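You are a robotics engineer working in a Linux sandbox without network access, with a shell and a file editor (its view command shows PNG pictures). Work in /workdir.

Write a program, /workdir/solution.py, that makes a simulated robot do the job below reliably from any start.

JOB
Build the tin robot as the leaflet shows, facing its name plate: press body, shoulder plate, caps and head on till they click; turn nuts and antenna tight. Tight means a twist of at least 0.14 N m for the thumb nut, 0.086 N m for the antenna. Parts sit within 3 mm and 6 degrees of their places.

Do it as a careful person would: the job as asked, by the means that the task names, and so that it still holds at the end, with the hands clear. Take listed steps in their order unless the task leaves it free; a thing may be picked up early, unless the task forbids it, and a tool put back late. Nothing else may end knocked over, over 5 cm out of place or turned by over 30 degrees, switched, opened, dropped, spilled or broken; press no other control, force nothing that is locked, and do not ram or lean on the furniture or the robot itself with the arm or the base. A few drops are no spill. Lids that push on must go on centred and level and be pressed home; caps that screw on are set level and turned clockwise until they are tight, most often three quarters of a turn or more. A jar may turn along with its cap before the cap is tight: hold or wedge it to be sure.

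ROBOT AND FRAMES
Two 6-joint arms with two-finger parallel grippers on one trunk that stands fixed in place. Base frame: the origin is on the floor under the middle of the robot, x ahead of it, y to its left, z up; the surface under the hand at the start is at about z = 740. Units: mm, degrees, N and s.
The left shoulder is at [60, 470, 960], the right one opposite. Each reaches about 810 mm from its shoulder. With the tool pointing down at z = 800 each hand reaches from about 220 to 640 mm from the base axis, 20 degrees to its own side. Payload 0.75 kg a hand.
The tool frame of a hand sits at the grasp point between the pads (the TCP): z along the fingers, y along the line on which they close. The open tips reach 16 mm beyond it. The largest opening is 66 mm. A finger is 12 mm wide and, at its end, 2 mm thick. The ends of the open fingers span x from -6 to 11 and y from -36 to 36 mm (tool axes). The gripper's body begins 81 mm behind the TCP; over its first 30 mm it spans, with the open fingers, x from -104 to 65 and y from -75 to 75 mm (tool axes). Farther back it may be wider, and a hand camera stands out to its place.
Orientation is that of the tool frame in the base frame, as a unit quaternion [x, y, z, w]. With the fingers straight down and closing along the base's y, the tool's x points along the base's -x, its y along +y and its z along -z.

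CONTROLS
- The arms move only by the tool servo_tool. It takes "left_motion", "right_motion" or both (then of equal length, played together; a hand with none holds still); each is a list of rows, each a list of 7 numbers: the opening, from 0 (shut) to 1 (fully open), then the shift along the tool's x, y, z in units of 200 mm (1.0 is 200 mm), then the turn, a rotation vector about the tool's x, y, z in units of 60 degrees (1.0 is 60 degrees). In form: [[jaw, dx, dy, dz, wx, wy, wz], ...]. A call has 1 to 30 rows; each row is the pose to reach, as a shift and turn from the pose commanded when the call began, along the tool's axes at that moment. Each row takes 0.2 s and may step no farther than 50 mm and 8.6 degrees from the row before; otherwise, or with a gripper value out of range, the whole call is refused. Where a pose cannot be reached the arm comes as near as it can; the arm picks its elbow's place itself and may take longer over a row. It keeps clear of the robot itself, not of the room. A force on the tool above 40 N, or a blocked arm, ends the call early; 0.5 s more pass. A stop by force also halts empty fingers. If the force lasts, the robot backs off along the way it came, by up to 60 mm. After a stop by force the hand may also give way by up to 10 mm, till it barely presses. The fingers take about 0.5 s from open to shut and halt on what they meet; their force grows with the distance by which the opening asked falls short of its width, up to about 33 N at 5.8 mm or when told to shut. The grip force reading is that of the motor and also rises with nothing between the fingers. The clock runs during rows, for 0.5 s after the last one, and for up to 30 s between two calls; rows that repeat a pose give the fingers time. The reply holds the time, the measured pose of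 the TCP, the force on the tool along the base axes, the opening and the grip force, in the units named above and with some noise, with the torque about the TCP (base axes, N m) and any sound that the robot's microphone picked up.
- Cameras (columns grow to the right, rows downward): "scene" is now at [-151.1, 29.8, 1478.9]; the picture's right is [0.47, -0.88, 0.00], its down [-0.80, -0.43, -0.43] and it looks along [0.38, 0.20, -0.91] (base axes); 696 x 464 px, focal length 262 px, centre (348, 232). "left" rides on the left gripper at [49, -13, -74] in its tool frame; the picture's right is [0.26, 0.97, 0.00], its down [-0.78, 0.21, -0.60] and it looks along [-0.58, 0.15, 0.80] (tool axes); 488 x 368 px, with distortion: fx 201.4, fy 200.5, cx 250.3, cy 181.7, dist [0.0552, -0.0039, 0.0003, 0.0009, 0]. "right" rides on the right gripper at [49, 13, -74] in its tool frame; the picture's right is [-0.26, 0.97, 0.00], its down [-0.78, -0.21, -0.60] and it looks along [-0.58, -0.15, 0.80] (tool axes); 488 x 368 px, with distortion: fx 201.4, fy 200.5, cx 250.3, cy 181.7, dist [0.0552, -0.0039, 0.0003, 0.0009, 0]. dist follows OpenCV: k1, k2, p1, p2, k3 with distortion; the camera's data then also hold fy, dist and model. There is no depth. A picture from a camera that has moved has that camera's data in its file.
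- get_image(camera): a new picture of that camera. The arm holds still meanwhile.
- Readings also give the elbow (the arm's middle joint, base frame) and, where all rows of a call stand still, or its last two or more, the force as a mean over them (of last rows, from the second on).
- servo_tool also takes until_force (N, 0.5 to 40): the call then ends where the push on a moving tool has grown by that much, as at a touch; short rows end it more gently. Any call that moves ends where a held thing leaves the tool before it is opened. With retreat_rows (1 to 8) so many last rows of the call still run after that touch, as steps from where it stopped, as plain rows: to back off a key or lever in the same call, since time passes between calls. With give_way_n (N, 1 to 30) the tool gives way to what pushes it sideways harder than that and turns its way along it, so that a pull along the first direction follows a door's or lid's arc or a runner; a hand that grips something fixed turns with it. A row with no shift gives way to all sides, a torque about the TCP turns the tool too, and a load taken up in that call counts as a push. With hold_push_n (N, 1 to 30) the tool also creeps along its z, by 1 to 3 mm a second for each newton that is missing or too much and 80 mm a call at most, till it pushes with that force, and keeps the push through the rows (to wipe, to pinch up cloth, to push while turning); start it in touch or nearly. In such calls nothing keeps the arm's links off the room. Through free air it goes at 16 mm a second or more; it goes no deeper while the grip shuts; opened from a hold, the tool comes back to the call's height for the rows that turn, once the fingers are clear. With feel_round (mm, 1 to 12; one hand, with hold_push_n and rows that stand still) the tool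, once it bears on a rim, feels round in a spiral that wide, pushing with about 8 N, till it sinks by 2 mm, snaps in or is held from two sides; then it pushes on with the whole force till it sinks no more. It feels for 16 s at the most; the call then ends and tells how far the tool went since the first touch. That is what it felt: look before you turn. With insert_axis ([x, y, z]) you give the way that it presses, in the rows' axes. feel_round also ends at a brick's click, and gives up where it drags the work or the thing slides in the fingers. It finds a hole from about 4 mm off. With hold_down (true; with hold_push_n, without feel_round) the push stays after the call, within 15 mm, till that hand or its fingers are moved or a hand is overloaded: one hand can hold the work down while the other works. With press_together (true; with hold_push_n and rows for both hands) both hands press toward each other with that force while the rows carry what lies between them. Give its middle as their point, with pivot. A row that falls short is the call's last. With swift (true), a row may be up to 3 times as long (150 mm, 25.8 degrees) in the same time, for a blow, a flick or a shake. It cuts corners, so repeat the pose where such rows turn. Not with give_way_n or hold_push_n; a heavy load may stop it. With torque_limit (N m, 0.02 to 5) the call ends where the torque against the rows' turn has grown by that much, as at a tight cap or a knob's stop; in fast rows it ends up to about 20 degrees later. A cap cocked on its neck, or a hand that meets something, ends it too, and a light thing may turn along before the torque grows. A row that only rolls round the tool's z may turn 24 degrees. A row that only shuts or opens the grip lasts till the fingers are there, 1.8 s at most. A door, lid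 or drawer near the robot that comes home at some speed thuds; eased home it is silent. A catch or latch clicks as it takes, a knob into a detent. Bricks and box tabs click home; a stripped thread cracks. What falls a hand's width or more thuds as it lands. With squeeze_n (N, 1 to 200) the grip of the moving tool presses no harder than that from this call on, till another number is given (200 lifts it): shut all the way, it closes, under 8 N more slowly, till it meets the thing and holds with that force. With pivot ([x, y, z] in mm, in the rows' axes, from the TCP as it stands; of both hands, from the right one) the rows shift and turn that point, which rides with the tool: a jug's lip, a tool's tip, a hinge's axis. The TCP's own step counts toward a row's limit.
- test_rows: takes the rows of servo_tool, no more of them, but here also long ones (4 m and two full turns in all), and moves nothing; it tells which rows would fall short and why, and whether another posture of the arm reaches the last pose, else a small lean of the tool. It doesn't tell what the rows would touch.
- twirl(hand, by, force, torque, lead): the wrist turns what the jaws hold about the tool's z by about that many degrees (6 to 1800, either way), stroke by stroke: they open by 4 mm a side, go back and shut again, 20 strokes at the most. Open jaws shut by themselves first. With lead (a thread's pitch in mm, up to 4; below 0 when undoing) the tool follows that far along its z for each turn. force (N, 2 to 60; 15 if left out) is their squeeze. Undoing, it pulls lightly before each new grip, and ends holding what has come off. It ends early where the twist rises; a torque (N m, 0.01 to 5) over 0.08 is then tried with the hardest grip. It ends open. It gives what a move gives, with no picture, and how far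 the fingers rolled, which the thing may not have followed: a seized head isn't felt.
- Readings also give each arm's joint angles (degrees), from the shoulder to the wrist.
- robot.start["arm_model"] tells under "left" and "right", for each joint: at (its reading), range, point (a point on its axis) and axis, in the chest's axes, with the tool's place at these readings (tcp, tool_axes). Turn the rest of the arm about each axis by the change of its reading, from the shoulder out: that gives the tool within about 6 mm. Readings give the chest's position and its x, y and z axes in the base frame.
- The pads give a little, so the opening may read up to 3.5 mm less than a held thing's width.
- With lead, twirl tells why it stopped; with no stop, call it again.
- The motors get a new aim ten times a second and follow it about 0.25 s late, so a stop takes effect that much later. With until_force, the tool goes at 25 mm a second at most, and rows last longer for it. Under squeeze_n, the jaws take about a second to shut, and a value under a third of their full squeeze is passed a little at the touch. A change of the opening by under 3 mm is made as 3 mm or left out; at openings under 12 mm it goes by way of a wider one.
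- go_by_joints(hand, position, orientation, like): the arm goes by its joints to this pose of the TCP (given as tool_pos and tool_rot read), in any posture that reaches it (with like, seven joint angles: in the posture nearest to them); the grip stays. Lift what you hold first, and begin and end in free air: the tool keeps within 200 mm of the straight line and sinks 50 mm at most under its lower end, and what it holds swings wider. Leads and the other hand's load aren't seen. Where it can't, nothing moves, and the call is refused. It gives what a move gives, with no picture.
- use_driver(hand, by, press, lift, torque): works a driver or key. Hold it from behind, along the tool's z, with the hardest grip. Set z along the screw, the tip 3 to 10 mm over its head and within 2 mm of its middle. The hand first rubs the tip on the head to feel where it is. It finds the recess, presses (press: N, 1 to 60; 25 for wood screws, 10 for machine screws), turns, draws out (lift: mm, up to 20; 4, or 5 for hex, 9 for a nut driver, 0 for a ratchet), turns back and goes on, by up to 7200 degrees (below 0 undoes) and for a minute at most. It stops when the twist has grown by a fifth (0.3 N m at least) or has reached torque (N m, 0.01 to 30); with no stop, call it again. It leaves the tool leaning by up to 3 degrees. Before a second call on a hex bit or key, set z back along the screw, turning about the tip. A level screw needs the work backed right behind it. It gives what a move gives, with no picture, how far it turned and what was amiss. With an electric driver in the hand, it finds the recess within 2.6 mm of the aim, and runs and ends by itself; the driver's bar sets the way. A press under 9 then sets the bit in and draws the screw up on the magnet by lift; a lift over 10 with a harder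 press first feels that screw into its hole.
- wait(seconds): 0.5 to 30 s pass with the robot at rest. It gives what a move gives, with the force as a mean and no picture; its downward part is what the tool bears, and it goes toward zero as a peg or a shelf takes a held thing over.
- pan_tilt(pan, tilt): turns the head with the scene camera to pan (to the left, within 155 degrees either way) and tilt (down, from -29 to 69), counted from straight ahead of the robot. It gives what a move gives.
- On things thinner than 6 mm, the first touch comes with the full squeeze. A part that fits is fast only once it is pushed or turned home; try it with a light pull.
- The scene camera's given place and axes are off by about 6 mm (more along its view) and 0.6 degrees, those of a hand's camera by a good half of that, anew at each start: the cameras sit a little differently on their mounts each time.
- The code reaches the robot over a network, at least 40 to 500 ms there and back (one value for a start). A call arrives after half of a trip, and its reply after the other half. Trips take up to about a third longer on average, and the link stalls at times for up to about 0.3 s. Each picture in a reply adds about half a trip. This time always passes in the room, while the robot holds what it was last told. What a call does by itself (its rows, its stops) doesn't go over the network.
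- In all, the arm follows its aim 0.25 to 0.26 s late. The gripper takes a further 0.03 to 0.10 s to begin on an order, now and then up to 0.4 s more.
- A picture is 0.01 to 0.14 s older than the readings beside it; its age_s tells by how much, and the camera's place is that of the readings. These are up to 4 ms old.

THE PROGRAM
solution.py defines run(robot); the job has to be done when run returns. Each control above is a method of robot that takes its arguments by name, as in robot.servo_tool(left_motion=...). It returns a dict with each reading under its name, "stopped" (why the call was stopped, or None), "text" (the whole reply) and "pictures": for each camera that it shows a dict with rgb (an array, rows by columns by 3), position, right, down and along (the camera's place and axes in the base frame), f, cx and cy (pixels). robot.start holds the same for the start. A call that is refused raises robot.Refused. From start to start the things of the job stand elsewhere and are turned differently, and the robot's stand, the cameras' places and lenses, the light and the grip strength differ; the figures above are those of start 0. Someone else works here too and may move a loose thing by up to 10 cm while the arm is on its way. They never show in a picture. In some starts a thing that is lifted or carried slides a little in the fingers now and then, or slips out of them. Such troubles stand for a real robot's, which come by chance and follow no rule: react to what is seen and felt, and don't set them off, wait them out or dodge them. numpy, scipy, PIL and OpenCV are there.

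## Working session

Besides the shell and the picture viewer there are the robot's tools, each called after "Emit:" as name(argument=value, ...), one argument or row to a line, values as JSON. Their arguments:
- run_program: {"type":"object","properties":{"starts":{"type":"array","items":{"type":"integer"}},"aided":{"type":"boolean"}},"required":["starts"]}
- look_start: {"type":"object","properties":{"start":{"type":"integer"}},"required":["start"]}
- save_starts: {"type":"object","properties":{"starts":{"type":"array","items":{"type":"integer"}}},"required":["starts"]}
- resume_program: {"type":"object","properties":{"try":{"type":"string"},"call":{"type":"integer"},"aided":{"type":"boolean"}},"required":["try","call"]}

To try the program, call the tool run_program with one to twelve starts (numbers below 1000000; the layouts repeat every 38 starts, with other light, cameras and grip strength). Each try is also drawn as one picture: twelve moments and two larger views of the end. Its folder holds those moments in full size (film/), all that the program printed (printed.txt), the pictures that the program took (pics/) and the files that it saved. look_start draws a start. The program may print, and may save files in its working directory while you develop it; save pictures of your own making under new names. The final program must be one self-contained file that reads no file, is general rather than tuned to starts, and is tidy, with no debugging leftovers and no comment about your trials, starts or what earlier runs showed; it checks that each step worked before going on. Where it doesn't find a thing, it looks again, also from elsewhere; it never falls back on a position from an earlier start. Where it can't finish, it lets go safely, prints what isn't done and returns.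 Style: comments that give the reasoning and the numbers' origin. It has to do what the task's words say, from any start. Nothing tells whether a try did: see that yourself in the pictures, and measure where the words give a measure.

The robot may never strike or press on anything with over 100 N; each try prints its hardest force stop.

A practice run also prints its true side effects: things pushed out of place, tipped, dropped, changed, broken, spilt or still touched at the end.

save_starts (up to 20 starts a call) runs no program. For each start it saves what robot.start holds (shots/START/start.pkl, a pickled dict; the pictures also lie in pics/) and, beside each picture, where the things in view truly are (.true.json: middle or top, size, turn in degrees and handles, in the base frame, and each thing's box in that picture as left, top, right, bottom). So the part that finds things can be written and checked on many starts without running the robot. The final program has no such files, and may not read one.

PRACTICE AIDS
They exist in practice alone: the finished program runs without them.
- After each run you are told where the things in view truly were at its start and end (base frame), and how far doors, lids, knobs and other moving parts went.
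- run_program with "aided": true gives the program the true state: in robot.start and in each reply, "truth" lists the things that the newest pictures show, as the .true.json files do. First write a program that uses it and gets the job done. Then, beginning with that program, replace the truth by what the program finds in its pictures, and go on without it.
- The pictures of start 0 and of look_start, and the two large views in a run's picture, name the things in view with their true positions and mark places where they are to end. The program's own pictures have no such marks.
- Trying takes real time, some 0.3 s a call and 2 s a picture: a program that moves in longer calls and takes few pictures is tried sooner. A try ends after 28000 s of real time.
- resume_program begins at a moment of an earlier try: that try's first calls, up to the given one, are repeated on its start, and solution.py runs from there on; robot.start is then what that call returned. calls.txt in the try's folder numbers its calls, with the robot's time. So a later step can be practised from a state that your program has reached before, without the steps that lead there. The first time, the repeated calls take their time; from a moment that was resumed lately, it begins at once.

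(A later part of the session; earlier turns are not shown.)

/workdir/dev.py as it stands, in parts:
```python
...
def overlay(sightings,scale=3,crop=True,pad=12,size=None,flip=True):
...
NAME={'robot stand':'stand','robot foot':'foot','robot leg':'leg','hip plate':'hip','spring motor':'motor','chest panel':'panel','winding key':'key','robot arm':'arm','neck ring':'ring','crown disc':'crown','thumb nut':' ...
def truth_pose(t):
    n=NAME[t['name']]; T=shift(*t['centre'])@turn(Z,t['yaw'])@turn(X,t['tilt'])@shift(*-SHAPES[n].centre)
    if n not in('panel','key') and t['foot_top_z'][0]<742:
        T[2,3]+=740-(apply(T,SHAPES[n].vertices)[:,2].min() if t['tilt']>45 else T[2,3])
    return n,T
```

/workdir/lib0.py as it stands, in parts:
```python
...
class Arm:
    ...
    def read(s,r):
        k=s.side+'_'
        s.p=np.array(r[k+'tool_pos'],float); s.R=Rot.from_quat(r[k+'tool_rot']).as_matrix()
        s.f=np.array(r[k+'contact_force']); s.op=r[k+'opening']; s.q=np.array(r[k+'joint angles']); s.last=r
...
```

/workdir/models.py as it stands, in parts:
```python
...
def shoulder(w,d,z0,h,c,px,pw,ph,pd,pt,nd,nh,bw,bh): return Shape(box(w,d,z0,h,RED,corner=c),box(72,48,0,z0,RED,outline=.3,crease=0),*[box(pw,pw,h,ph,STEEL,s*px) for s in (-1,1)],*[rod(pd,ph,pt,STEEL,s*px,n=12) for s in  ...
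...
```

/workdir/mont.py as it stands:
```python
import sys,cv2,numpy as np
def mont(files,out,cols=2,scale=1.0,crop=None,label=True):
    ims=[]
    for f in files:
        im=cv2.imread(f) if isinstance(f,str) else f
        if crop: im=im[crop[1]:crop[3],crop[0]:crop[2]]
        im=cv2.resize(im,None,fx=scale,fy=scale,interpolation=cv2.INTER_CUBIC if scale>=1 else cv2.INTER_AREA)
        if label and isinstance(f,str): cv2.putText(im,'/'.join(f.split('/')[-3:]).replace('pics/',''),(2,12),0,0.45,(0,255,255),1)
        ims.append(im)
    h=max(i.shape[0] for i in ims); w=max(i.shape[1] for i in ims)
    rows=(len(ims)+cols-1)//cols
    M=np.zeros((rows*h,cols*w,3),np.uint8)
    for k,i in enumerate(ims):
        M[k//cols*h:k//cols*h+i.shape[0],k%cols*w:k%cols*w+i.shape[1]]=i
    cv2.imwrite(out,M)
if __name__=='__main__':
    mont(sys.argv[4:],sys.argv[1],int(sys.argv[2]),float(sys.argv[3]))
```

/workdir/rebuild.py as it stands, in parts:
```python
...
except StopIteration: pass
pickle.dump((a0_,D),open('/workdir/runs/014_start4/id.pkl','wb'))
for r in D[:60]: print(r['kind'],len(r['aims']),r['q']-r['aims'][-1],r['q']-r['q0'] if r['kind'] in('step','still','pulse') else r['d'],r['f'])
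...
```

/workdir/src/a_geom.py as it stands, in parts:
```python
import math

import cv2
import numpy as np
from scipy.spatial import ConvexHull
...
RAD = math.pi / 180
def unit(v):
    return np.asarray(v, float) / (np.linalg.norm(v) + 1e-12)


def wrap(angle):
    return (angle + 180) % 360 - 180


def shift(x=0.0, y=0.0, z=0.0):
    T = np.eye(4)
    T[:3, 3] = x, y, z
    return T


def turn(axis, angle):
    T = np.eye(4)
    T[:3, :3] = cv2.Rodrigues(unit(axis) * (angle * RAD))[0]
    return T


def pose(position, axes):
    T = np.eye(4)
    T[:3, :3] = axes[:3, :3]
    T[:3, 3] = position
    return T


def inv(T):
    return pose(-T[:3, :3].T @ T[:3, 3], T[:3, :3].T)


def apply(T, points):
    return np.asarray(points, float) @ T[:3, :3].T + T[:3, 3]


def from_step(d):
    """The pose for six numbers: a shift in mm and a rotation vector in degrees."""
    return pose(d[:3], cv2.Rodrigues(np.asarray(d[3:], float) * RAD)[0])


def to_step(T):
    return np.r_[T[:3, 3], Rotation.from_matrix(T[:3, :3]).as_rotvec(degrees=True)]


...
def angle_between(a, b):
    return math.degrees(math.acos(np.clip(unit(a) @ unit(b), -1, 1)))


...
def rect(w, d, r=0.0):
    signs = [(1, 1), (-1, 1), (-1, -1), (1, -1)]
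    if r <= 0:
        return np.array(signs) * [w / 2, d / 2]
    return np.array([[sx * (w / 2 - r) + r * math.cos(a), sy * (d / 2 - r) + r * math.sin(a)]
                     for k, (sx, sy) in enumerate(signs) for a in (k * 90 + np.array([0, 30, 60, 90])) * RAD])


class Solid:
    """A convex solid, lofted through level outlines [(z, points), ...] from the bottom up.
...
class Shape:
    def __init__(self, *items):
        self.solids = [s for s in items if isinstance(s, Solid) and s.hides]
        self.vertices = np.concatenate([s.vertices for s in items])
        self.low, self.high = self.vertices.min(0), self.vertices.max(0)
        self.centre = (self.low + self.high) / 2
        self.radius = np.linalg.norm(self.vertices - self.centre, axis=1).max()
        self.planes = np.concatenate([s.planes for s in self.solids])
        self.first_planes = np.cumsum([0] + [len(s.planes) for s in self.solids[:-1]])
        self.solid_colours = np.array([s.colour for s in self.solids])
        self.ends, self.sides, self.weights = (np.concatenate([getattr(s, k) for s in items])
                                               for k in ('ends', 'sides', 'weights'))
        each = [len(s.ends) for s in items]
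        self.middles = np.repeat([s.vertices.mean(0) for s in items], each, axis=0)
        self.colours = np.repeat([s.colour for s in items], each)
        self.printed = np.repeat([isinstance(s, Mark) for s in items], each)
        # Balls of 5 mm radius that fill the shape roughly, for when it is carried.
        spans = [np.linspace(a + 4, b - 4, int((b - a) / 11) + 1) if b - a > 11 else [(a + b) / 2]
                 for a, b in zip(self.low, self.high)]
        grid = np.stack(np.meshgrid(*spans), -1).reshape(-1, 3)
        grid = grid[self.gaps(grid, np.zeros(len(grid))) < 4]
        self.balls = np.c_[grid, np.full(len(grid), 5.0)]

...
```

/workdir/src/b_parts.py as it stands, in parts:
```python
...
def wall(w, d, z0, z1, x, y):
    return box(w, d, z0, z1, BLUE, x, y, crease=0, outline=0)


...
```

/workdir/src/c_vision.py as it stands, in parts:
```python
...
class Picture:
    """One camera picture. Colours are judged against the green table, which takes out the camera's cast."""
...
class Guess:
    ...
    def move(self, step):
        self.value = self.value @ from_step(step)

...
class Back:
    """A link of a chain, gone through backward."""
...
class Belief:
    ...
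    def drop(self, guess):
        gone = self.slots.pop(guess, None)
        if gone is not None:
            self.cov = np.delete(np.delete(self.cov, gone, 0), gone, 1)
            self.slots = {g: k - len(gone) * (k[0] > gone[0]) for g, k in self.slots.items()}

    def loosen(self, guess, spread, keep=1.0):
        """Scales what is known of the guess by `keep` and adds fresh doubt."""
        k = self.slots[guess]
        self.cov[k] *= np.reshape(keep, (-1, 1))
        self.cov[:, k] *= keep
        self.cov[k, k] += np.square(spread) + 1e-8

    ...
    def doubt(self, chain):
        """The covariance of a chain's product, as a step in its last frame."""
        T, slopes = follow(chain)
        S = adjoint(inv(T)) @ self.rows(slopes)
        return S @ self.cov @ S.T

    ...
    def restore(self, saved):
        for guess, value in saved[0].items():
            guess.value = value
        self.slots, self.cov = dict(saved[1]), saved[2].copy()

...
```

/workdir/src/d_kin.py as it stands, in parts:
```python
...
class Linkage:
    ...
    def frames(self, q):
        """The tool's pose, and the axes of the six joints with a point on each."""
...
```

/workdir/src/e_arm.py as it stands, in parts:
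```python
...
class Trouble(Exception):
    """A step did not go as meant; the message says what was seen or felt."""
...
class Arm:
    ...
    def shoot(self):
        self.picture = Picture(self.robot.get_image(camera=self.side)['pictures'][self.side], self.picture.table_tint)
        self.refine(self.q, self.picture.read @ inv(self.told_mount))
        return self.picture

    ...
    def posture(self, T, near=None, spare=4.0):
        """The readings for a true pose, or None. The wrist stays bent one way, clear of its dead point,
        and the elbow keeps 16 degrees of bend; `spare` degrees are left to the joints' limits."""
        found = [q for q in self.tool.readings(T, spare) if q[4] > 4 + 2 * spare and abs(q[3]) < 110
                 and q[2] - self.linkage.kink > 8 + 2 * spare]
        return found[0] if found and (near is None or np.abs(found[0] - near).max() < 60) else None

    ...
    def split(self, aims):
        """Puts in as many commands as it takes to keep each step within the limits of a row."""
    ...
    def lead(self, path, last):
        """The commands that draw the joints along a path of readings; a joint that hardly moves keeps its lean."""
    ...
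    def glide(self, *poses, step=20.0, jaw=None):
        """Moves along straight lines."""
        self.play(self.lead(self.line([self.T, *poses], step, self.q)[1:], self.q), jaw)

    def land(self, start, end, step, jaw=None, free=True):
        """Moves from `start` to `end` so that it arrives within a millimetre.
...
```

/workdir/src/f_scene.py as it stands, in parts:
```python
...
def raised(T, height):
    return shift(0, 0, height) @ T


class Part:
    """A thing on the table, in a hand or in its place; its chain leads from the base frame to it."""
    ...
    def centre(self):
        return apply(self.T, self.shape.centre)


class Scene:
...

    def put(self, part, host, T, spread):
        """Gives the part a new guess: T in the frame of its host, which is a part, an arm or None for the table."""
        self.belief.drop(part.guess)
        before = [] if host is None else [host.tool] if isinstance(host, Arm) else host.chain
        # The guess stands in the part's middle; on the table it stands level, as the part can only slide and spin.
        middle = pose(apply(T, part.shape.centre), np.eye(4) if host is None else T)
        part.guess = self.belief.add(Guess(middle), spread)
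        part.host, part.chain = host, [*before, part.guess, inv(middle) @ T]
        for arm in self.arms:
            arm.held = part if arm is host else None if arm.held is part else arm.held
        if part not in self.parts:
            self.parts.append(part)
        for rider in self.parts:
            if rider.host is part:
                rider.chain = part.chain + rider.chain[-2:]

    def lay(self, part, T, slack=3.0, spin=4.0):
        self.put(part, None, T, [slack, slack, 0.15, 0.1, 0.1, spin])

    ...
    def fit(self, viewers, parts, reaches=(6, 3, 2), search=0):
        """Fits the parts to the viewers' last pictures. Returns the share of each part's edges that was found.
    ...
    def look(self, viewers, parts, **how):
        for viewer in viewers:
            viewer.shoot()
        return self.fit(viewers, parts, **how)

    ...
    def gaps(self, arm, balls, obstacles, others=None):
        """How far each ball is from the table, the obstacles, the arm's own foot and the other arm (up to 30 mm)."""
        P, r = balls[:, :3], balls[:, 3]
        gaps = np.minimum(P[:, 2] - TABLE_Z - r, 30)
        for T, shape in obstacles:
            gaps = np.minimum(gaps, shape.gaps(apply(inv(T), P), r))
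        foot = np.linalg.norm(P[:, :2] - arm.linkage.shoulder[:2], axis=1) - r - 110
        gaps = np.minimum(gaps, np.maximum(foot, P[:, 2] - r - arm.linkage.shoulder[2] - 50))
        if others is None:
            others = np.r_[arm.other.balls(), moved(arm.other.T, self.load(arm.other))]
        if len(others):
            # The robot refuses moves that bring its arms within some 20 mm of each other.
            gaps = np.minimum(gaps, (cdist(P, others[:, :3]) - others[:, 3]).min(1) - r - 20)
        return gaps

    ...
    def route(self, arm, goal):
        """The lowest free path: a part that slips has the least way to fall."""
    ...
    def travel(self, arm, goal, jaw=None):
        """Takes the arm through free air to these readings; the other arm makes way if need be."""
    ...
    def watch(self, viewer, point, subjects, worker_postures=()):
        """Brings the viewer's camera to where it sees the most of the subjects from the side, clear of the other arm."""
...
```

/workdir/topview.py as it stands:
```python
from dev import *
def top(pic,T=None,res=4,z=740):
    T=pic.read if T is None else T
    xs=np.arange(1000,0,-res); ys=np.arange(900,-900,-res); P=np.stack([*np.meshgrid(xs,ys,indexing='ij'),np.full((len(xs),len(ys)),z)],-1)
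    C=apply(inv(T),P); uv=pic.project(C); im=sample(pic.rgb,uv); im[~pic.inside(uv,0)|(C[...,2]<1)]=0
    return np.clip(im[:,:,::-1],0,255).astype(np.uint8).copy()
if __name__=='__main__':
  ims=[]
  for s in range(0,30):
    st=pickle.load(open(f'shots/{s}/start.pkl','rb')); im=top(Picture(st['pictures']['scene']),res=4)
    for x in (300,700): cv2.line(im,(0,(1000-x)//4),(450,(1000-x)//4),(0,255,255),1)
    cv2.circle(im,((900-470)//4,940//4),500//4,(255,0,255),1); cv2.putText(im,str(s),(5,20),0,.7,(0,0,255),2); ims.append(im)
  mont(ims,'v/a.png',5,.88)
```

```bash
cd /workdir && python3 - <<'EOF'
s=open('/workdir/src/f_scene.py').read()
a=s.index("    def put(self"); b=s.index("        part.guess = self.belief.add")
s=s[:a]+'''    def put(self, part, host, T, spread, about=None):
        """Gives the part a new guess: T in the frame of its host, which is a part, an arm or None for the table.

        The spread counts along the host's axes, and its turns are about the part's middle or the point `about`."""
        self.belief.drop(part.guess)
        before = [] if host is None else [host.tool] if isinstance(host, Arm) else host.chain
        middle = shift(*(apply(T, part.shape.centre) if about is None else about))
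'''+s[b:]
open('/workdir/src/f_scene.py','w').write(s)
s=open('/workdir/src/a_geom.py').read()
s=s.replace("""        # Balls of 5 mm radius that fill the shape roughly, for when it is carried.
""","""
    @cached_property
    def balls(self):
        \"\"\"Balls of 5 mm radius that fill the shape roughly, for when it is carried.\"\"\"
""").replace("        self.balls = np.c_[grid, np.full(len(grid), 5.0)]","        return np.c_[grid, np.full(len(grid), 5.0)]").replace("import math\n","import math\nfrom functools import cache, cached_property\nfrom itertools import islice\n",1)
open('/workdir/src/a_geom.py','w').write(s)
EOF
cat > src/h_handle.py <<'EOF'


# ---------------------------------------------------------------------------
# Picking parts up and setting them down, till the left hand holds one as it is to go on.
# ---------------------------------------------------------------------------

PAD = np.array([3.0, 0.0, 12.2])    # The middle of the pads in the tool's axes, 4 mm from the fingertips.
STEEPEST = 56                       # With more lean than this, the cameras come down to the table.


class Grip:
    """Two faces to take a part by. A grip that isn't `final` only serves to move or turn the part."""

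    def __init__(self, centre, axis, width, final=True, room=22.0, pad=PAD):
        self.centre, self.axis, self.width, self.final, self.pad = np.array(centre, float), axis, width, final, pad
        self.gape = min(width + room, Arm.FULL)


ON_AXIS = PAD * [0, 1, 1]           # What is to be twirled has to sit on the wrist's axis.
GRIPS = {
    'stand': [Grip((s * 22, 6, 38), X, 5.6) for s in BOTH],
    'foot': [Grip((0, 0, 9), Y, 56.4), Grip((0, 0, 9), X, 31.4, False)],
    'leg': [Grip((0, 0, 36), X, 24)],
    'hip': [Grip((0, 0, 9.3), Y, 45.1, room=12)],
    'nut': [Grip((0, 0, 7), X, 19.4, pad=ON_AXIS)],
    # The body lies on its only side that is narrow enough for the fingers, so it is turned by a side wall.
    'body': [Grip((0, 0, 62), Y, 56)] + [Grip((s * 38.4, -11, 62), X, 3.2, False, 18) for s in BOTH],
    'motor': [Grip((0, 0, 30), X, 35.2), Grip((0, 0, 30), Y, 25.3), Grip((0, 0, 17), X, 35.2, False),
              Grip((0, 0, 17), Y, 25.3, False)],
    'key': [Grip((0, 0, 4), Y, 3.8)],
    'panel': [Grip((0, 0, 30), Y, 3.8)],
    'shoulder': [Grip((0, 0, 26), Y, 11.8), Grip((0, 0, 26), X, 11.8)],
    'arm': [Grip((0, 0, 8.5), X, 20.8)],
    'cap': [Grip((0, 0, 6.5), X, 21)],
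    'ring': [Grip((0, 0, 6), X, 29.8)],
    'head': [Grip((0, 0, 28), Y, 41.6), Grip((0, 0, 20.3), X, 53.8, False)],
    'crown': [Grip((0, 0, 6), X, 31.4)],
    'antenna': [Grip((0, 0, 7), X, 16, pad=ON_AXIS)],
}
# After how many degrees about its z a part looks the same again; ROUND parts are tried in steps of 15.
ROUND = 15
REPEAT = {'stand': 360, 'leg': ROUND, 'nut': ROUND, 'cap': ROUND, 'ring': ROUND, 'crown': ROUND, 'antenna': ROUND,
          'hip': 180, 'shoulder': 180}


class Grasp:
    """A grip with a direction for the hand; H is the tool's pose in the part's frame."""

    def __init__(self, grip, spin, tilt):
        self.grip, self.spin, self.tilt = grip, spin, tilt
        across = turn(Z, spin)[:3, :3] @ grip.axis
        axes = np.c_[np.cross(across, -Z), across, -Z]
        self.H = pose(grip.centre, axes) @ turn(Y, tilt) @ shift(*-grip.pad)


@cache
def grasps(kind):
    spins = range(0, 360, ROUND if REPEAT.get(kind) == ROUND or kind == 'stand' else 180)
    return [Grasp(grip, spin, tilt) for grip in GRIPS[kind] for spin in spins for tilt in range(-170, 181, 10)]


def resting(shape, up, x, y, yaw):
    """The pose of a shape on the table, with its direction `up` upward and its middle over x, y."""
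    R = turn(Z, yaw) @ turn(np.cross(up, Z) if abs(up[2]) < 0.9999 else X, angle_between(up, Z))
    middle = apply(R, shape.centre)
    return shift(x - middle[0], y - middle[1], TABLE_Z - apply(R, shape.vertices)[:, 2].min()) @ R


class Handler(Scene):
    BACK = 45.0     # The hand looks from this far before a grasp, and leaves by as much.

    def tool_for(self, P, grasp):
        """The tool's pose for a grasp, lifted where a fingertip would come within 1.3 mm of the table."""
        T = P @ grasp.H
        lowest = apply(T, [(x, y * grasp.grip.width / 2, 16.2) for x in (-1.3, 8.6) for y in BOTH])[:, 2].min()
        return raised(T, np.clip(TABLE_Z + 1.3 - lowest, 0, 3))

    def room(self, arm, part, P, grasp, obstacles):
        """The readings for a grasp of the part at P, and the least gap on the way in; None if it can't be done."""
        T = self.tool_for(P, grasp)
        q = arm.posture(T)
        if q is None:
            return None
        way = [q] + [arm.posture(U, q, 2.0) for U in (T @ shift(0, 0, -20), T @ shift(0, 0, -self.BACK), raised(T, 30))]
        if any(p is None for p in way):
            return None
        gape = grasp.grip.gape
        balls = np.concatenate([arm.balls(p, gape) for p in way[:3]])
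        if balls[:, 2].min() < TABLE_Z + 1.5 or part.shape.gaps(apply(inv(P), balls[:, :3]), balls[:, 3]).min() < -0.3:
            return None
        # The fingertips may come close to the table; for this test they are lifted off it.
        balls[:, 2] = np.maximum(balls[:, 2], np.where(balls[:, 3] < 5, TABLE_Z + 12, 0))
        gap = self.gaps(arm, balls, obstacles, ()).min()
        return (q, gap) if gap > 2.5 else None

    def holds(self, arm, part, P, obstacles, allowed=None):
        """Yields the grasps that the arm can take the part by, with their costs; upright and near ones first."""
        options = [g for g in grasps(part.kind) if allowed is None or allowed(g)]
        if not options:
            return
        tools = P @ np.array([g.H for g in options])
        wrists = tools[:, :3, 3] - tools[:, :3, 2] * arm.linkage.hand - arm.linkage.shoulder
        lean, span = np.degrees(np.arccos(np.clip(-tools[:, 2, 2], -1, 1))), np.linalg.norm(wrists, axis=1)
        # The camera is best on the shoulder's side of the hand, where the wrist's roll is in its middle.
        roll = np.abs(wrap(np.degrees(np.arctan2(-tools[:, 1, 0], -tools[:, 0, 0]) - np.arctan2(wrists[:, 1], wrists[:, 0]))))
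        costs = lean + 0.1 * roll + 0.3 * np.maximum(span - 560, 0) + 0.2 * np.maximum(300 - span, 0)
        for k in np.argsort(costs):
            if lean[k] < STEEPEST and span[k] < 610 and abs(tools[k, 2, 1]) < 0.2:
                found = self.room(arm, part, P, options[k], obstacles)
                if found:
                    yield costs[k] + 3 * max(10 - found[1], 0), options[k]

    def best_holds(self, arm, part, obstacles, allowed=None, count=8):
        return sorted(islice(self.holds(arm, part, part.T, obstacles, allowed), count), key=lambda hold: hold[0])

    def spots(self, part, arm, obstacles):
        """Free places on the table for the part: near it, and well within the left arm's reach."""
        grid = np.stack(np.meshgrid(np.arange(200, 720, 15.0), np.arange(-600, 850, 15.0)), -1).reshape(-1, 2)
        radius = np.linalg.norm(np.sort(part.shape.high - part.shape.low)[1:]) / 2
        grid = grid[(grid @ self.table[:, :2].T + self.table[:, 2]).max(1) < -radius - 20]
        P, gaps = np.c_[grid, np.full(len(grid), TABLE_Z + 10)], np.full(len(grid), 30.0)
        for T, shape in obstacles:
            gaps = np.minimum(gaps, shape.gaps(apply(inv(T), P), np.full(len(P), radius)))
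        reach, own = (np.linalg.norm(grid - a.linkage.shoulder[:2], axis=1) for a in (self.left, arm))
        costs = (0.15 * np.linalg.norm(grid - part.centre[:2], axis=1) - 2 * gaps + 0.5 * np.maximum(reach - 500, 0)
                 + 0.5 * np.maximum(320 - reach, 0) + 0.3 * np.maximum(own - 560, 0))
        chosen = []
        for k in np.argsort(costs):
            if gaps[k] > 10 and own[k] < 720 and all(np.linalg.norm(grid[k] - spot) > 35 for spot in chosen):
                chosen.append(grid[k])
                if len(chosen) == 30:
                    break
        return chosen

    def places(self, arm, part, grasp, up, spots, obstacles):
        """Yields the poses in which the arm can set the part down from this grasp, with `up` upward."""
        if grasp.H[:3, 2] @ up > -math.cos(STEEPEST * RAD):
            return
        for spot in spots:
            options = []
            for yaw in range(0, 360, 20):
                P = resting(part.shape, up, *spot, yaw)
                q = arm.posture(P @ grasp.H)
                if q is not None:
                    options.append((abs(q[3]) + 0.3 * abs(q[5]) + 2 * max(45 - q[2], 0) + max(30 - q[4], 0), yaw, P))
            for _, _, P in sorted(options)[:9]:
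                found = self.room(arm, part, P, grasp, obstacles)
                if found and found[1] > 6:
                    yield P

    def next_move(self, part, final, keep_out=()):
        """The arm and the grasp for the part's next move, and where to set it down (None: it stays in the hand).

        `final` tells the grasps that the part can go on with. With `keep_out`, it only has to leave those shapes."""
        obstacles = self.obstacles([part] + [part.host])
        if not keep_out:
            for _, grasp in self.best_holds(self.left, part, obstacles, final):
                return self.left, grasp, None
        up, later = part.T[2, :3], self.obstacles([part]) + list(keep_out)

        def rights(grasp):
            return grasp.H[2, 2] < -math.cos(STEEPEST * RAD)

        def can(arms, P, allowed):
            return any(next(self.holds(arm, part, P, later, allowed), None) for arm in arms)

        # In the order of how much a move gains: which grasps serve, which way is up then, and what must hold there.
        aims = [(rights, lambda grasp: Z, lambda P: can([self.left], P, final)),
                (rights, lambda grasp: Z, lambda P: up[2] < 0.9 or can([self.left], P, None))]
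        if up[2] < -0.5:
            aims.append((None, lambda grasp: unit(-grasp.H[:3, 2] * [1, 1, 0]), lambda P: True))
        aims.append((None, lambda grasp: up, lambda P: can(self.arms, P, rights)))
        for allowed, upward, serves in aims:
            picks = [(cost, arm, grasp) for arm in self.arms for cost, grasp in self.best_holds(arm, part, obstacles, allowed)]
            spots = {arm: self.spots(part, arm, later) for arm in {pick[1] for pick in picks}}
            for first, last in ((0, 4), (4, 30)):
                for _, arm, grasp in sorted(picks, key=lambda pick: pick[0])[:10]:
                    for P in islice(self.places(arm, part, grasp, upward(grasp), spots[arm][first:last], later), 60):
                        if serves(P):
                            return arm, grasp, P
        raise Trouble('no hand can get at the %s' % part.kind)

    def sight(self, arm, part, search):
        """Measures a loose part from where the hand is."""
        self.belief.loosen(part.guess, [1, 1, 0, 0, 0, 1.5] if part.host is None else np.full(6, 0.3))
        together = [part] + [part.host] * (part.host is not None)
        if self.look([arm], together, reaches=(8, 4, 2), search=search)[part] < FOUND + 0.1:
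            self.seek(arm, part)

    def pick(self, arm, part, grasp):
        """Takes the part and lifts it. Returns False, with the hand still empty, if the part isn't where it was."""
        planned, grip = part.T, grasp.grip
        if arm.opening < Arm.FULL - 3 and self.route(arm, arm.q) is None:
            raise Trouble('the %s hand has no room to open' % arm.side)
        self.travel(arm, arm.posture(self.tool_for(planned, grasp) @ shift(0, 0, -self.BACK), None, 0.5), Arm.FULL)
        for search in (24, 0, 0):
            before = part.T
            self.sight(arm, part, search)
            T = self.tool_for(part.T, grasp)
            if (np.linalg.norm(part.centre - apply(planned, part.shape.centre)) > 25
                    or not self.room(arm, part, part.T, grasp, self.obstacles([part, part.host]))):
                return False
            change = to_step(inv(before) @ part.T)
            if np.linalg.norm(change[:3]) < 3 and np.linalg.norm(change[3:]) < 6:
                break
            arm.glide(T @ shift(0, 0, -35))
        arm.land(T @ shift(0, 0, -30), T, 5, grip.gape)
        miss = to_step(inv(T) @ arm.T)
        note('  grasp miss', miss, arm.force, arm.bias)
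        if miss[2] < -4:
            arm.glide(T @ shift(0, 0, -self.BACK))
            raise Trouble('the fingers met something on the way to the %s' % part.kind)
        arm.grip(0)
        # The pads give, so the opening reads up to 3.5 mm under the width.
        if not max(grip.width - 5, 0.3) < arm.opening < grip.width + 1.5:
            width = arm.opening
            arm.grip(grip.gape)
            arm.glide(arm.T @ shift(0, 0, -self.BACK))
            raise Trouble('the fingers shut to %.1f mm on the %s' % (width, part.kind))
        # The shutting fingers centre the part and square it up.
        held = inv(arm.T) @ part.T
        middle, across = apply(held, grip.centre), held[:3, :3] @ grasp.H[:3, 1]
        held = shift(middle[0], 0, middle[2]) @ turn(np.cross(across, Y), angle_between(across, Y)) @ shift(*-middle) @ held
        self.put(part, arm, held, [1.2, 0.3, 0.8, 1.5, 2, 1], grip.pad)
        arm.grasp = grasp
        arm.glide(raised(arm.T, 30), step=10)
        self.gauge([arm], part)
        return True

    def gauge(self, viewers, part, beside=()):
        """Measures how the part sits in the hand, where it may have slid or swung about the pads."""
        arm = part.host
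        if arm.opening < max(arm.grasp.grip.width - 6, 0.3):
            raise Trouble('the %s has left the fingers' % part.kind)
        for viewer in viewers:
            viewer.shoot()
        self.belief.loosen(part.guess, [0.6, 0.1, 0.6, 0.5, 1, 0.3])
        start, results = self.belief.save(), []
        slides = [(0, 0, 0)] + [(x, z, a) for a in (0, -12, 12) for x, z in ((0, 4), (4, 2), (-4, 2), (0, 8), (0, -4))]
        for x, z, angle in slides:
            self.belief.restore(start)
            if results:
                self.belief.loosen(part.guess, [2, 0.5, 2, 2, 6, 2])
                part.guess.move([x, 0, z, 0, angle, 0])
            results.append((self.fit(viewers, [part, *beside], (8, 4, 2))[part], self.belief.save()))
            if results[-1][0] > 0.62:
                break
        found, best = max(results, key=lambda result: result[0] + 0.05 * (result is results[0]))
        self.belief.restore(best)
        note('  in hand', to_step(arm.grasp.H @ inv(arm.T) @ part.T), arm.opening)
        if found < FOUND:
            raise Trouble('the %s is not seen in the fingers' % part.kind)

    def let_go(self, arm, gape, back):
        arm.grip(gape)
        arm.glide(arm.T @ shift(0, 0, -back), step=12)

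    def set_down(self, arm, P):
        part = arm.held
        start = arm.posture(raised(P @ inv(part.T) @ arm.T, 25), None, 0.5)
        if start is None:
            raise Trouble('the %s can not be set down as it is held' % part.kind)
        self.travel(arm, start)
        self.gauge([arm], part)
        T = P @ inv(part.T) @ arm.T
        # It is aimed 1 mm into the table, so that the part surely stands before the fingers open.
        arm.land(raised(T, 15), raised(T, -1), 3, free=False)
        note('  set down miss', to_step(inv(T) @ arm.T), arm.force)
        self.lay(part, shift(*((part.centre - apply(P, part.shape.centre)) * [1, 1, 0])) @ P, 2, 3)
        self.let_go(arm, arm.grasp.grip.gape, self.BACK)

    def fetch(self, part, final, keep_out=()):
        """Moves the part till the left hand holds it by a final grasp, or till it has left the shapes `keep_out`."""
        for _ in range(8):
            arm, grasp, place = self.next_move(part, final, keep_out)
            note('move', part.kind, arm.side, grasp.grip.centre, grasp.spin, grasp.tilt, part.centre, place is not None and place[:3, 3])
            if self.pick(arm, part, grasp):
                if place is None:
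                    return
                self.set_down(arm, place)
                if keep_out:
                    return
        raise Trouble('the %s could not be brought to hand' % part.kind)
EOF
cat > src/i_build.py <<'EOF'


# ---------------------------------------------------------------------------
# Building: the left hand puts each part on while the right hand's camera watches from the side.
# ---------------------------------------------------------------------------

class Step:
    """One part's place in its host's frame. It goes in along `way`; `gates` are the distances
    from its place at which a hole has to meet a pin."""

    def __init__(self, kind, host, seat, gates, finish=None, way=-Z, torque=0.0):
        self.kind, self.host, self.seat, self.gates = kind, host, shift(*seat), gates
        self.finish, self.way, self.torque = finish, way, torque
        self.part = None


# The leaflet's order. The places follow from the parts' sizes: each rests on the one before.
STEPS = (
    [('foot', 'stand', (s * 22, -5.6, 15), (85, 9)) for s in BOTH]
    + [('leg', 'stand', (s * 22, 6, 31), (69,)) for s in BOTH]
    + [('hip', 'stand', (0, 6, 77), (23,))]
    + [('nut', 'stand', (s * 22, 6, 88), (12,), 'screw', -Z, 0.14) for s in BOTH]
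    + [('body', 'hip', (0, 0, 4.3), (6.7,), 'press'),
       ('motor', 'body', (0, 3.6, 29), (43,)),
       ('key', 'body', (62, 3.6, 47.5), (33,), None, -X),
       ('panel', 'body', (0, -22, 34), (38,)),
       ('shoulder', 'body', (0, 0, 65.8), (6.2,), 'press')]
    + [('arm', 'shoulder', (s * 51, 0, 11.8), (23.6, 15.8)) for s in BOTH]
    + [('cap', 'shoulder', (s * 51, 0, 27.6), (7.8,), 'press') for s in BOTH]
    + [('ring', 'shoulder', (0, 0, 11.8), (21, 9.3)),
       ('head', 'shoulder', (0, 0, 21.8), (11,), 'press'),
       ('crown', 'head', (0, 0, 37), (17.8,)),
       ('antenna', 'head', (0, 0, 47), (7.8,), 'screw', -Z, 0.086)])


class Builder(Handler):
    HOVER = 7.0

    def built(self, kind):
        return next(part for part in self.parts if part.kind == kind and part.built)

    def goal(self, step, distance=0.0, spin=0.0):
        """The pose that the step's part is to have, this far before its place."""
        return self.built(step.host).T @ shift(*(-step.way * distance)) @ step.seat @ turn(Z, spin)

    def stroke(self, step, H, grip, spin):
        """How good it is to put the part on with the tool at H in its frame; None if it can't be done."""
        arm, way = self.left, []
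        for distance in (step.gates[0] + 20, step.gates[0], step.gates[0] / 2, 0):
            way.append(arm.posture(self.goal(step, distance, spin) @ H, way[-1] if way else None, 3.0))
            if way[-1] is None:
                return None
        balls = np.concatenate([arm.balls(q, grip.width + 6) for q in way])
        gap = self.gaps(arm, balls, self.obstacles([step.part]), ()).min()
        if gap < 0.3:
            return None
        # The other camera sees most when it looks between the fingers; a twirl needs the wrist's roll both ways.
        side = (self.goal(step, 0, spin) @ H)[:3, 0] @ unit((self.goal(step)[:3, 3] - self.right.linkage.shoulder) * [1, 1, 0])
        return 2 * min(gap, 8) + 8 * abs(side) - abs(way[0][5]) / (6 if step.finish == 'screw' else 20), way[0]

    def best_spin(self, step, H, grip):
        options = [(self.stroke(step, H, grip, spin), spin) for spin in range(0, 360, REPEAT.get(step.kind, 360))]
        return max(((found[0], spin) for found, spin in options if found), default=(0, None))[1]

    def final_grasps(self, step):
        @cache
        def serves(grip, spin, tilt):
            return self.best_spin(step, Grasp(grip, spin, tilt).H, grip) is not None

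        steepest = 30 if step.kind in ('key', 'panel') else 0
        return lambda g: g.grip.final and abs(g.tilt) <= steepest and serves(g.grip, g.spin % REPEAT.get(step.kind, 360), g.tilt)

    def tool_at(self, step, distance, offset=np.zeros(6)):
        """The tool's pose that holds the part this far before its place, off by a small step in the host's axes."""
        goal = self.goal(step, distance)
        return goal @ from_step(offset) @ turn(Z, step.spin) @ inv(step.part.T) @ self.left.T

    def whereabouts(self, step):
        """How far the part is before its place, and its step from the line that it should go along."""
        error = to_step(inv(self.goal(step)) @ step.part.T @ turn(Z, -step.spin))
        distance = -error[:3] @ step.way
        error[:3] += distance * step.way
        return distance, error

    def push(self, step):
        return -self.left.force @ self.goal(step)[:3, :3] @ step.way

    def neighbours(self, step):
        """What is measured along with the step's part: its host first."""
        host = self.built(step.host)
        return [host] + [part for part in self.parts if part.built and part is not host and part is not step.part
                         and np.linalg.norm(part.centre - self.goal(step)[:3, 3]) < part.shape.radius + 45]

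    def line_up(self, step, viewers, distance):
        """Holds the part still, this far before its place, and measures it and the host with both cameras."""
        arm = self.left
        for _ in range(3):
            self.gauge(viewers, step.part, self.neighbours(step))
            now, error = self.whereabouts(step)
            note('  lined up', now, error, np.sqrt(np.diag(self.belief.doubt([Back(link) for link in self.built(step.host).chain[::-1]] + step.part.chain))))
            if np.linalg.norm(error[:3]) < 2.5 and np.linalg.norm(error[3:]) < 2 and abs(now - distance) < 4:
                return
            arm.land(self.tool_at(step, distance + 8), self.tool_at(step, distance), 2)

    def enter(self, step, gate, viewers):
        """Pecks till the hole has met its pin. A peck that is blocked stays at the gate and presses with some 9 N."""
        arm = self.left
        across = np.array([axis for axis in np.eye(3) if not axis @ step.way])
        for k in range(30):
            # The pecks spread over a sunflower pattern, to 1.6 mm and as many degrees.
            radius = 0.3 * math.sqrt(max(k - 2, 0))
            aim = np.r_[radius * np.array([math.cos(2.4 * k), math.sin(2.4 * k)]) @ across, step.way * radius * math.sin(1.7 * k)]
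            offset = aim + self.lead
            arm.land(self.tool_at(step, gate + 5, offset), self.tool_at(step, gate - 4.2, offset), 1.6, free=False)
            distance, error = self.whereabouts(step)
            note('  peck', k, 'depth %.1f push %.1f' % (gate - distance, self.push(step)), error, aim[:3], self.lead[:3])
            if distance < gate - 2.3:
                return
            self.lead[:3] -= 0.5 * np.clip(error[:3] - aim[:3], -1.5, 1.5)
            if k % 5 == 4:
                arm.glide(self.tool_at(step, gate + 4, self.lead), step=4)
                self.gauge(viewers, step.part, self.neighbours(step))
        raise Trouble('the %s does not go in' % step.kind)

    def slide(self, step, distance):
        arm = self.left
        arm.glide(self.tool_at(step, distance, self.lead), step=4)
        note('  slid', distance, *self.whereabouts(step), self.push(step))

    def approach(self, step):
        """Brings the held part before its first gate, and the right camera beside it."""
        arm, part = self.left, step.part
        H = inv(part.T) @ arm.T
        step.spin = self.best_spin(step, H, arm.grasp.grip)
        if step.spin is None:
            raise Trouble('the %s can not go on as it is held' % part.kind)
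        gate = step.gates[0]
        self.travel(arm, self.stroke(step, H, arm.grasp.grip, step.spin)[1])
        self.gauge([arm], part, self.neighbours(step))
        arm.land(self.tool_at(step, gate + 16), self.tool_at(step, gate + self.HOVER), 2)
        postures = [arm.posture(self.tool_at(step, d), None, 0.5) for d in (gate / 2, 0, gate + 25)]
        point = apply(self.goal(step, 0.7 * gate), part.shape.centre * [1, 1, 0])
        watched = self.watch(self.right, point, [part, self.built(step.host)], [q for q in postures if q is not None])
        return [arm] + [self.right] * watched

    def put_on(self, step):
        arm, part = self.left, step.part
        viewers = self.approach(step)
        self.line_up(step, viewers, step.gates[0] + self.HOVER)
        self.lead = np.zeros(6)
        for gate in step.gates:
            if self.whereabouts(step)[0] > gate + 8:
                self.slide(step, gate + 4)
            self.enter(step, gate, viewers)
        self.slide(step, -1.5)
        return viewers

    def leave(self, step, viewers):
        arm, part = self.left, step.part
        self.put(part, self.built(step.host), step.seat @ turn(Z, step.spin), [0.7, 0.7, 1.5, 0.7, 0.7, 1.5])
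        part.built = True
        self.let_go(arm, arm.grasp.grip.width + 10, max(step.gates[0] - 20, 0) + 35)
        self.belief.loosen(self.built('stand').guess, [0.5, 0.5, 0, 0, 0, 0.4])
        found = self.look(viewers, [part] + self.neighbours(step))
        note('placed', part.kind, found[part], *self.whereabouts(step))
EOF
cat > xp.py <<'EOF'
# helpers for experiments
import dev
from dev import *
import pickle as _p
class G: n=0; t0=time.time(); quiet=False
def note(*a):
    if not G.quiet: open('out.txt','a').write('%d '%G.n+' '.join('%.2f'%x if isinstance(x,float) else str(x) for x in a)+'\n')
def note_joints(arm):
    if G.quiet: return
    import re
    T,ax,pt=arm.linkage.frames(arm.q); M=np.array(eval(re.search(arm.side+r'_ft_torque: (\[.*?\])',arm.text).group(1)))
    tau=np.cross(ax,T[:3,3]-pt)@arm.force/1000+ax@M
    open('joints.txt','a').write(' '.join('%.3f'%x for x in np.r_[G.n,arm.side=='left',arm.sure,arm.q,arm.aim,arm.lean,tau])+'\n')
def note_fit(sc,viewers,views,parts,found,seen,jump):
    if G.quiet: return
    note('    fit',''.join(v.side[0] for v in viewers),' '.join('%s %.2f/%d'%(p.kind,found[p],seen[p]) for p in parts),'jump %.1f'%jump)
    for v,S in zip(viewers,views): cv2.imwrite('ov_%04d%s.jpg'%(G.n,v.side[0]),overlay(S,2,False))
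dev.note,dev.note_joints,dev.note_fit=note,note_joints,note_fit
class Rec:
    "wraps the robot: counts calls and logs"
    def __init__(s,robot,n0=0): s.r=robot; s.start=robot.start; s.Refused=robot.Refused; G.n=n0; s.truth=robot.start.get('truth'); s.log=open('log.txt','a'); s.last=robot.start
    def __getattr__(s,k):
        f=getattr(s.r,k)
        def call(**kw):
            t0=time.time()
            try: r=f(**kw)
            except s.Refused as e:
                note('REFUSED',k,e); raise
            G.n+=1; s.last=r
            if r.get('truth'): s.truth=r['truth']
            t=r['text']; s.log.write('#%d %s %s real %.1f\n%s\n'%(G.n,k,{a:(b if 'motion' not in a else len(b)) for a,b in kw.items()},time.time()-t0,t if k!='get_image' else '')); s.log.flush()
            extra=[l for l in t.split('\n') if l and k!='get_image' and not l.startswith(('time_s','left_','right_','chest','head pan','left joints allow','right joints allow'))]
            if extra: note('  >>',k,' | '.join(extra)[:400])
            return r
        return call
class _P(_p.Pickler):
    def persistent_id(s,o):
        if isinstance(o,Rec): return 'robot'
        if isinstance(o,Shape):
            for k,v in SHAPES.items():
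                if o is v: return 'shape:'+k
        if isinstance(o,Grip):
            for k,v in GRIPS.items():
                if o in v: return 'grip:%s:%d'%(k,v.index(o))
class _U(_p.Unpickler):
    def persistent_load(s,i): return s.robot if i=='robot' else SHAPES[i[6:]] if i[0]=='s' else GRIPS[i.split(':')[1]][int(i.split(':')[2])]
def save(obj,tag=''):
    _P(open('ck_%d.pkl'%G.n,'wb')).dump((G.n,obj)); note('CHECKPOINT',tag,'real %.0f'%(time.time()-G.t0))
def load(path,robot=None):
    u=_U(open('/workdir/runs/'+path,'rb')); u.robot=robot; G.n,obj=u.load()
    return obj
LEAFLET=Shape(Solid([(0,rect(230,430)+[115,0]),(265,rect(4,430)+[154,0])],CREAM))
def stub(sc,things,extra=()):
    for n,T in [truth_pose(t) for t in things if t['name'] in NAME]+list(extra):
        if n not in('key','panel'): sc.lay(Part(n),T)
def hull(pts): return ConvexHull(np.array(pts,float)).equations
EOF
python3 -c "
from xp import *
for t in json.load(open('shots/4/pics/000_scene.true.json'))['things']: print(t['name'],t['centre'],t['yaw'],t['size'])
import topview
im=topview.top(Picture(pickle.load(open('shots/4/start.pkl','rb'))['pictures']['scene']),res=2); cv2.imwrite('v/a.png',im)"
```

```text
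robot stand [473.0, 48.0, 790.0] 89.0 [130.0, 100.0, 100.0]
robot foot [609.0, 535.0, 748.0] 17.0 [32.0, 57.0, 16.0]
robot leg [460.0, 176.0, 763.0] -55.0 [24.0, 24.0, 46.0]
robot foot [472.0, 274.0, 748.0] 100.0 [32.0, 57.0, 16.0]
robot leg [596.0, 176.0, 763.0] -75.0 [24.0, 24.0, 46.0]
hip plate [346.0, 111.0, 745.0] -47.0 [80.0, 56.0, 11.0]
spring motor [315.0, 293.0, 757.0] 157.0 [36.0, 26.0, 34.0]
chest panel [631.0, 401.0, 761.0] -84.0 [56.0, 4.0, 35.0]
winding key [639.0, 328.0, 763.0] -84.0 [68.0, 4.0, 38.0]
robot arm [423.0, -224.0, 748.0] -83.0 [33.0, 89.0, 16.0]
robot arm [579.0, 4.0, 748.0] -1.0 [33.0, 89.0, 16.0]
neck ring [418.0, -162.0, 745.0] -12.0 [30.0, 30.0, 10.0]
crown disc [647.0, 157.0, 745.0] -103.0 [32.0, 30.0, 10.0]
thumb nut [406.0, 301.0, 747.0] 54.0 [20.0, 20.0, 14.0]
thumb nut [534.0, 212.0, 747.0] -36.0 [20.0, 20.0, 14.0]
robot body [440.0, 504.0, 768.0] 105.0 [80.0, 56.0, 72.0]
```

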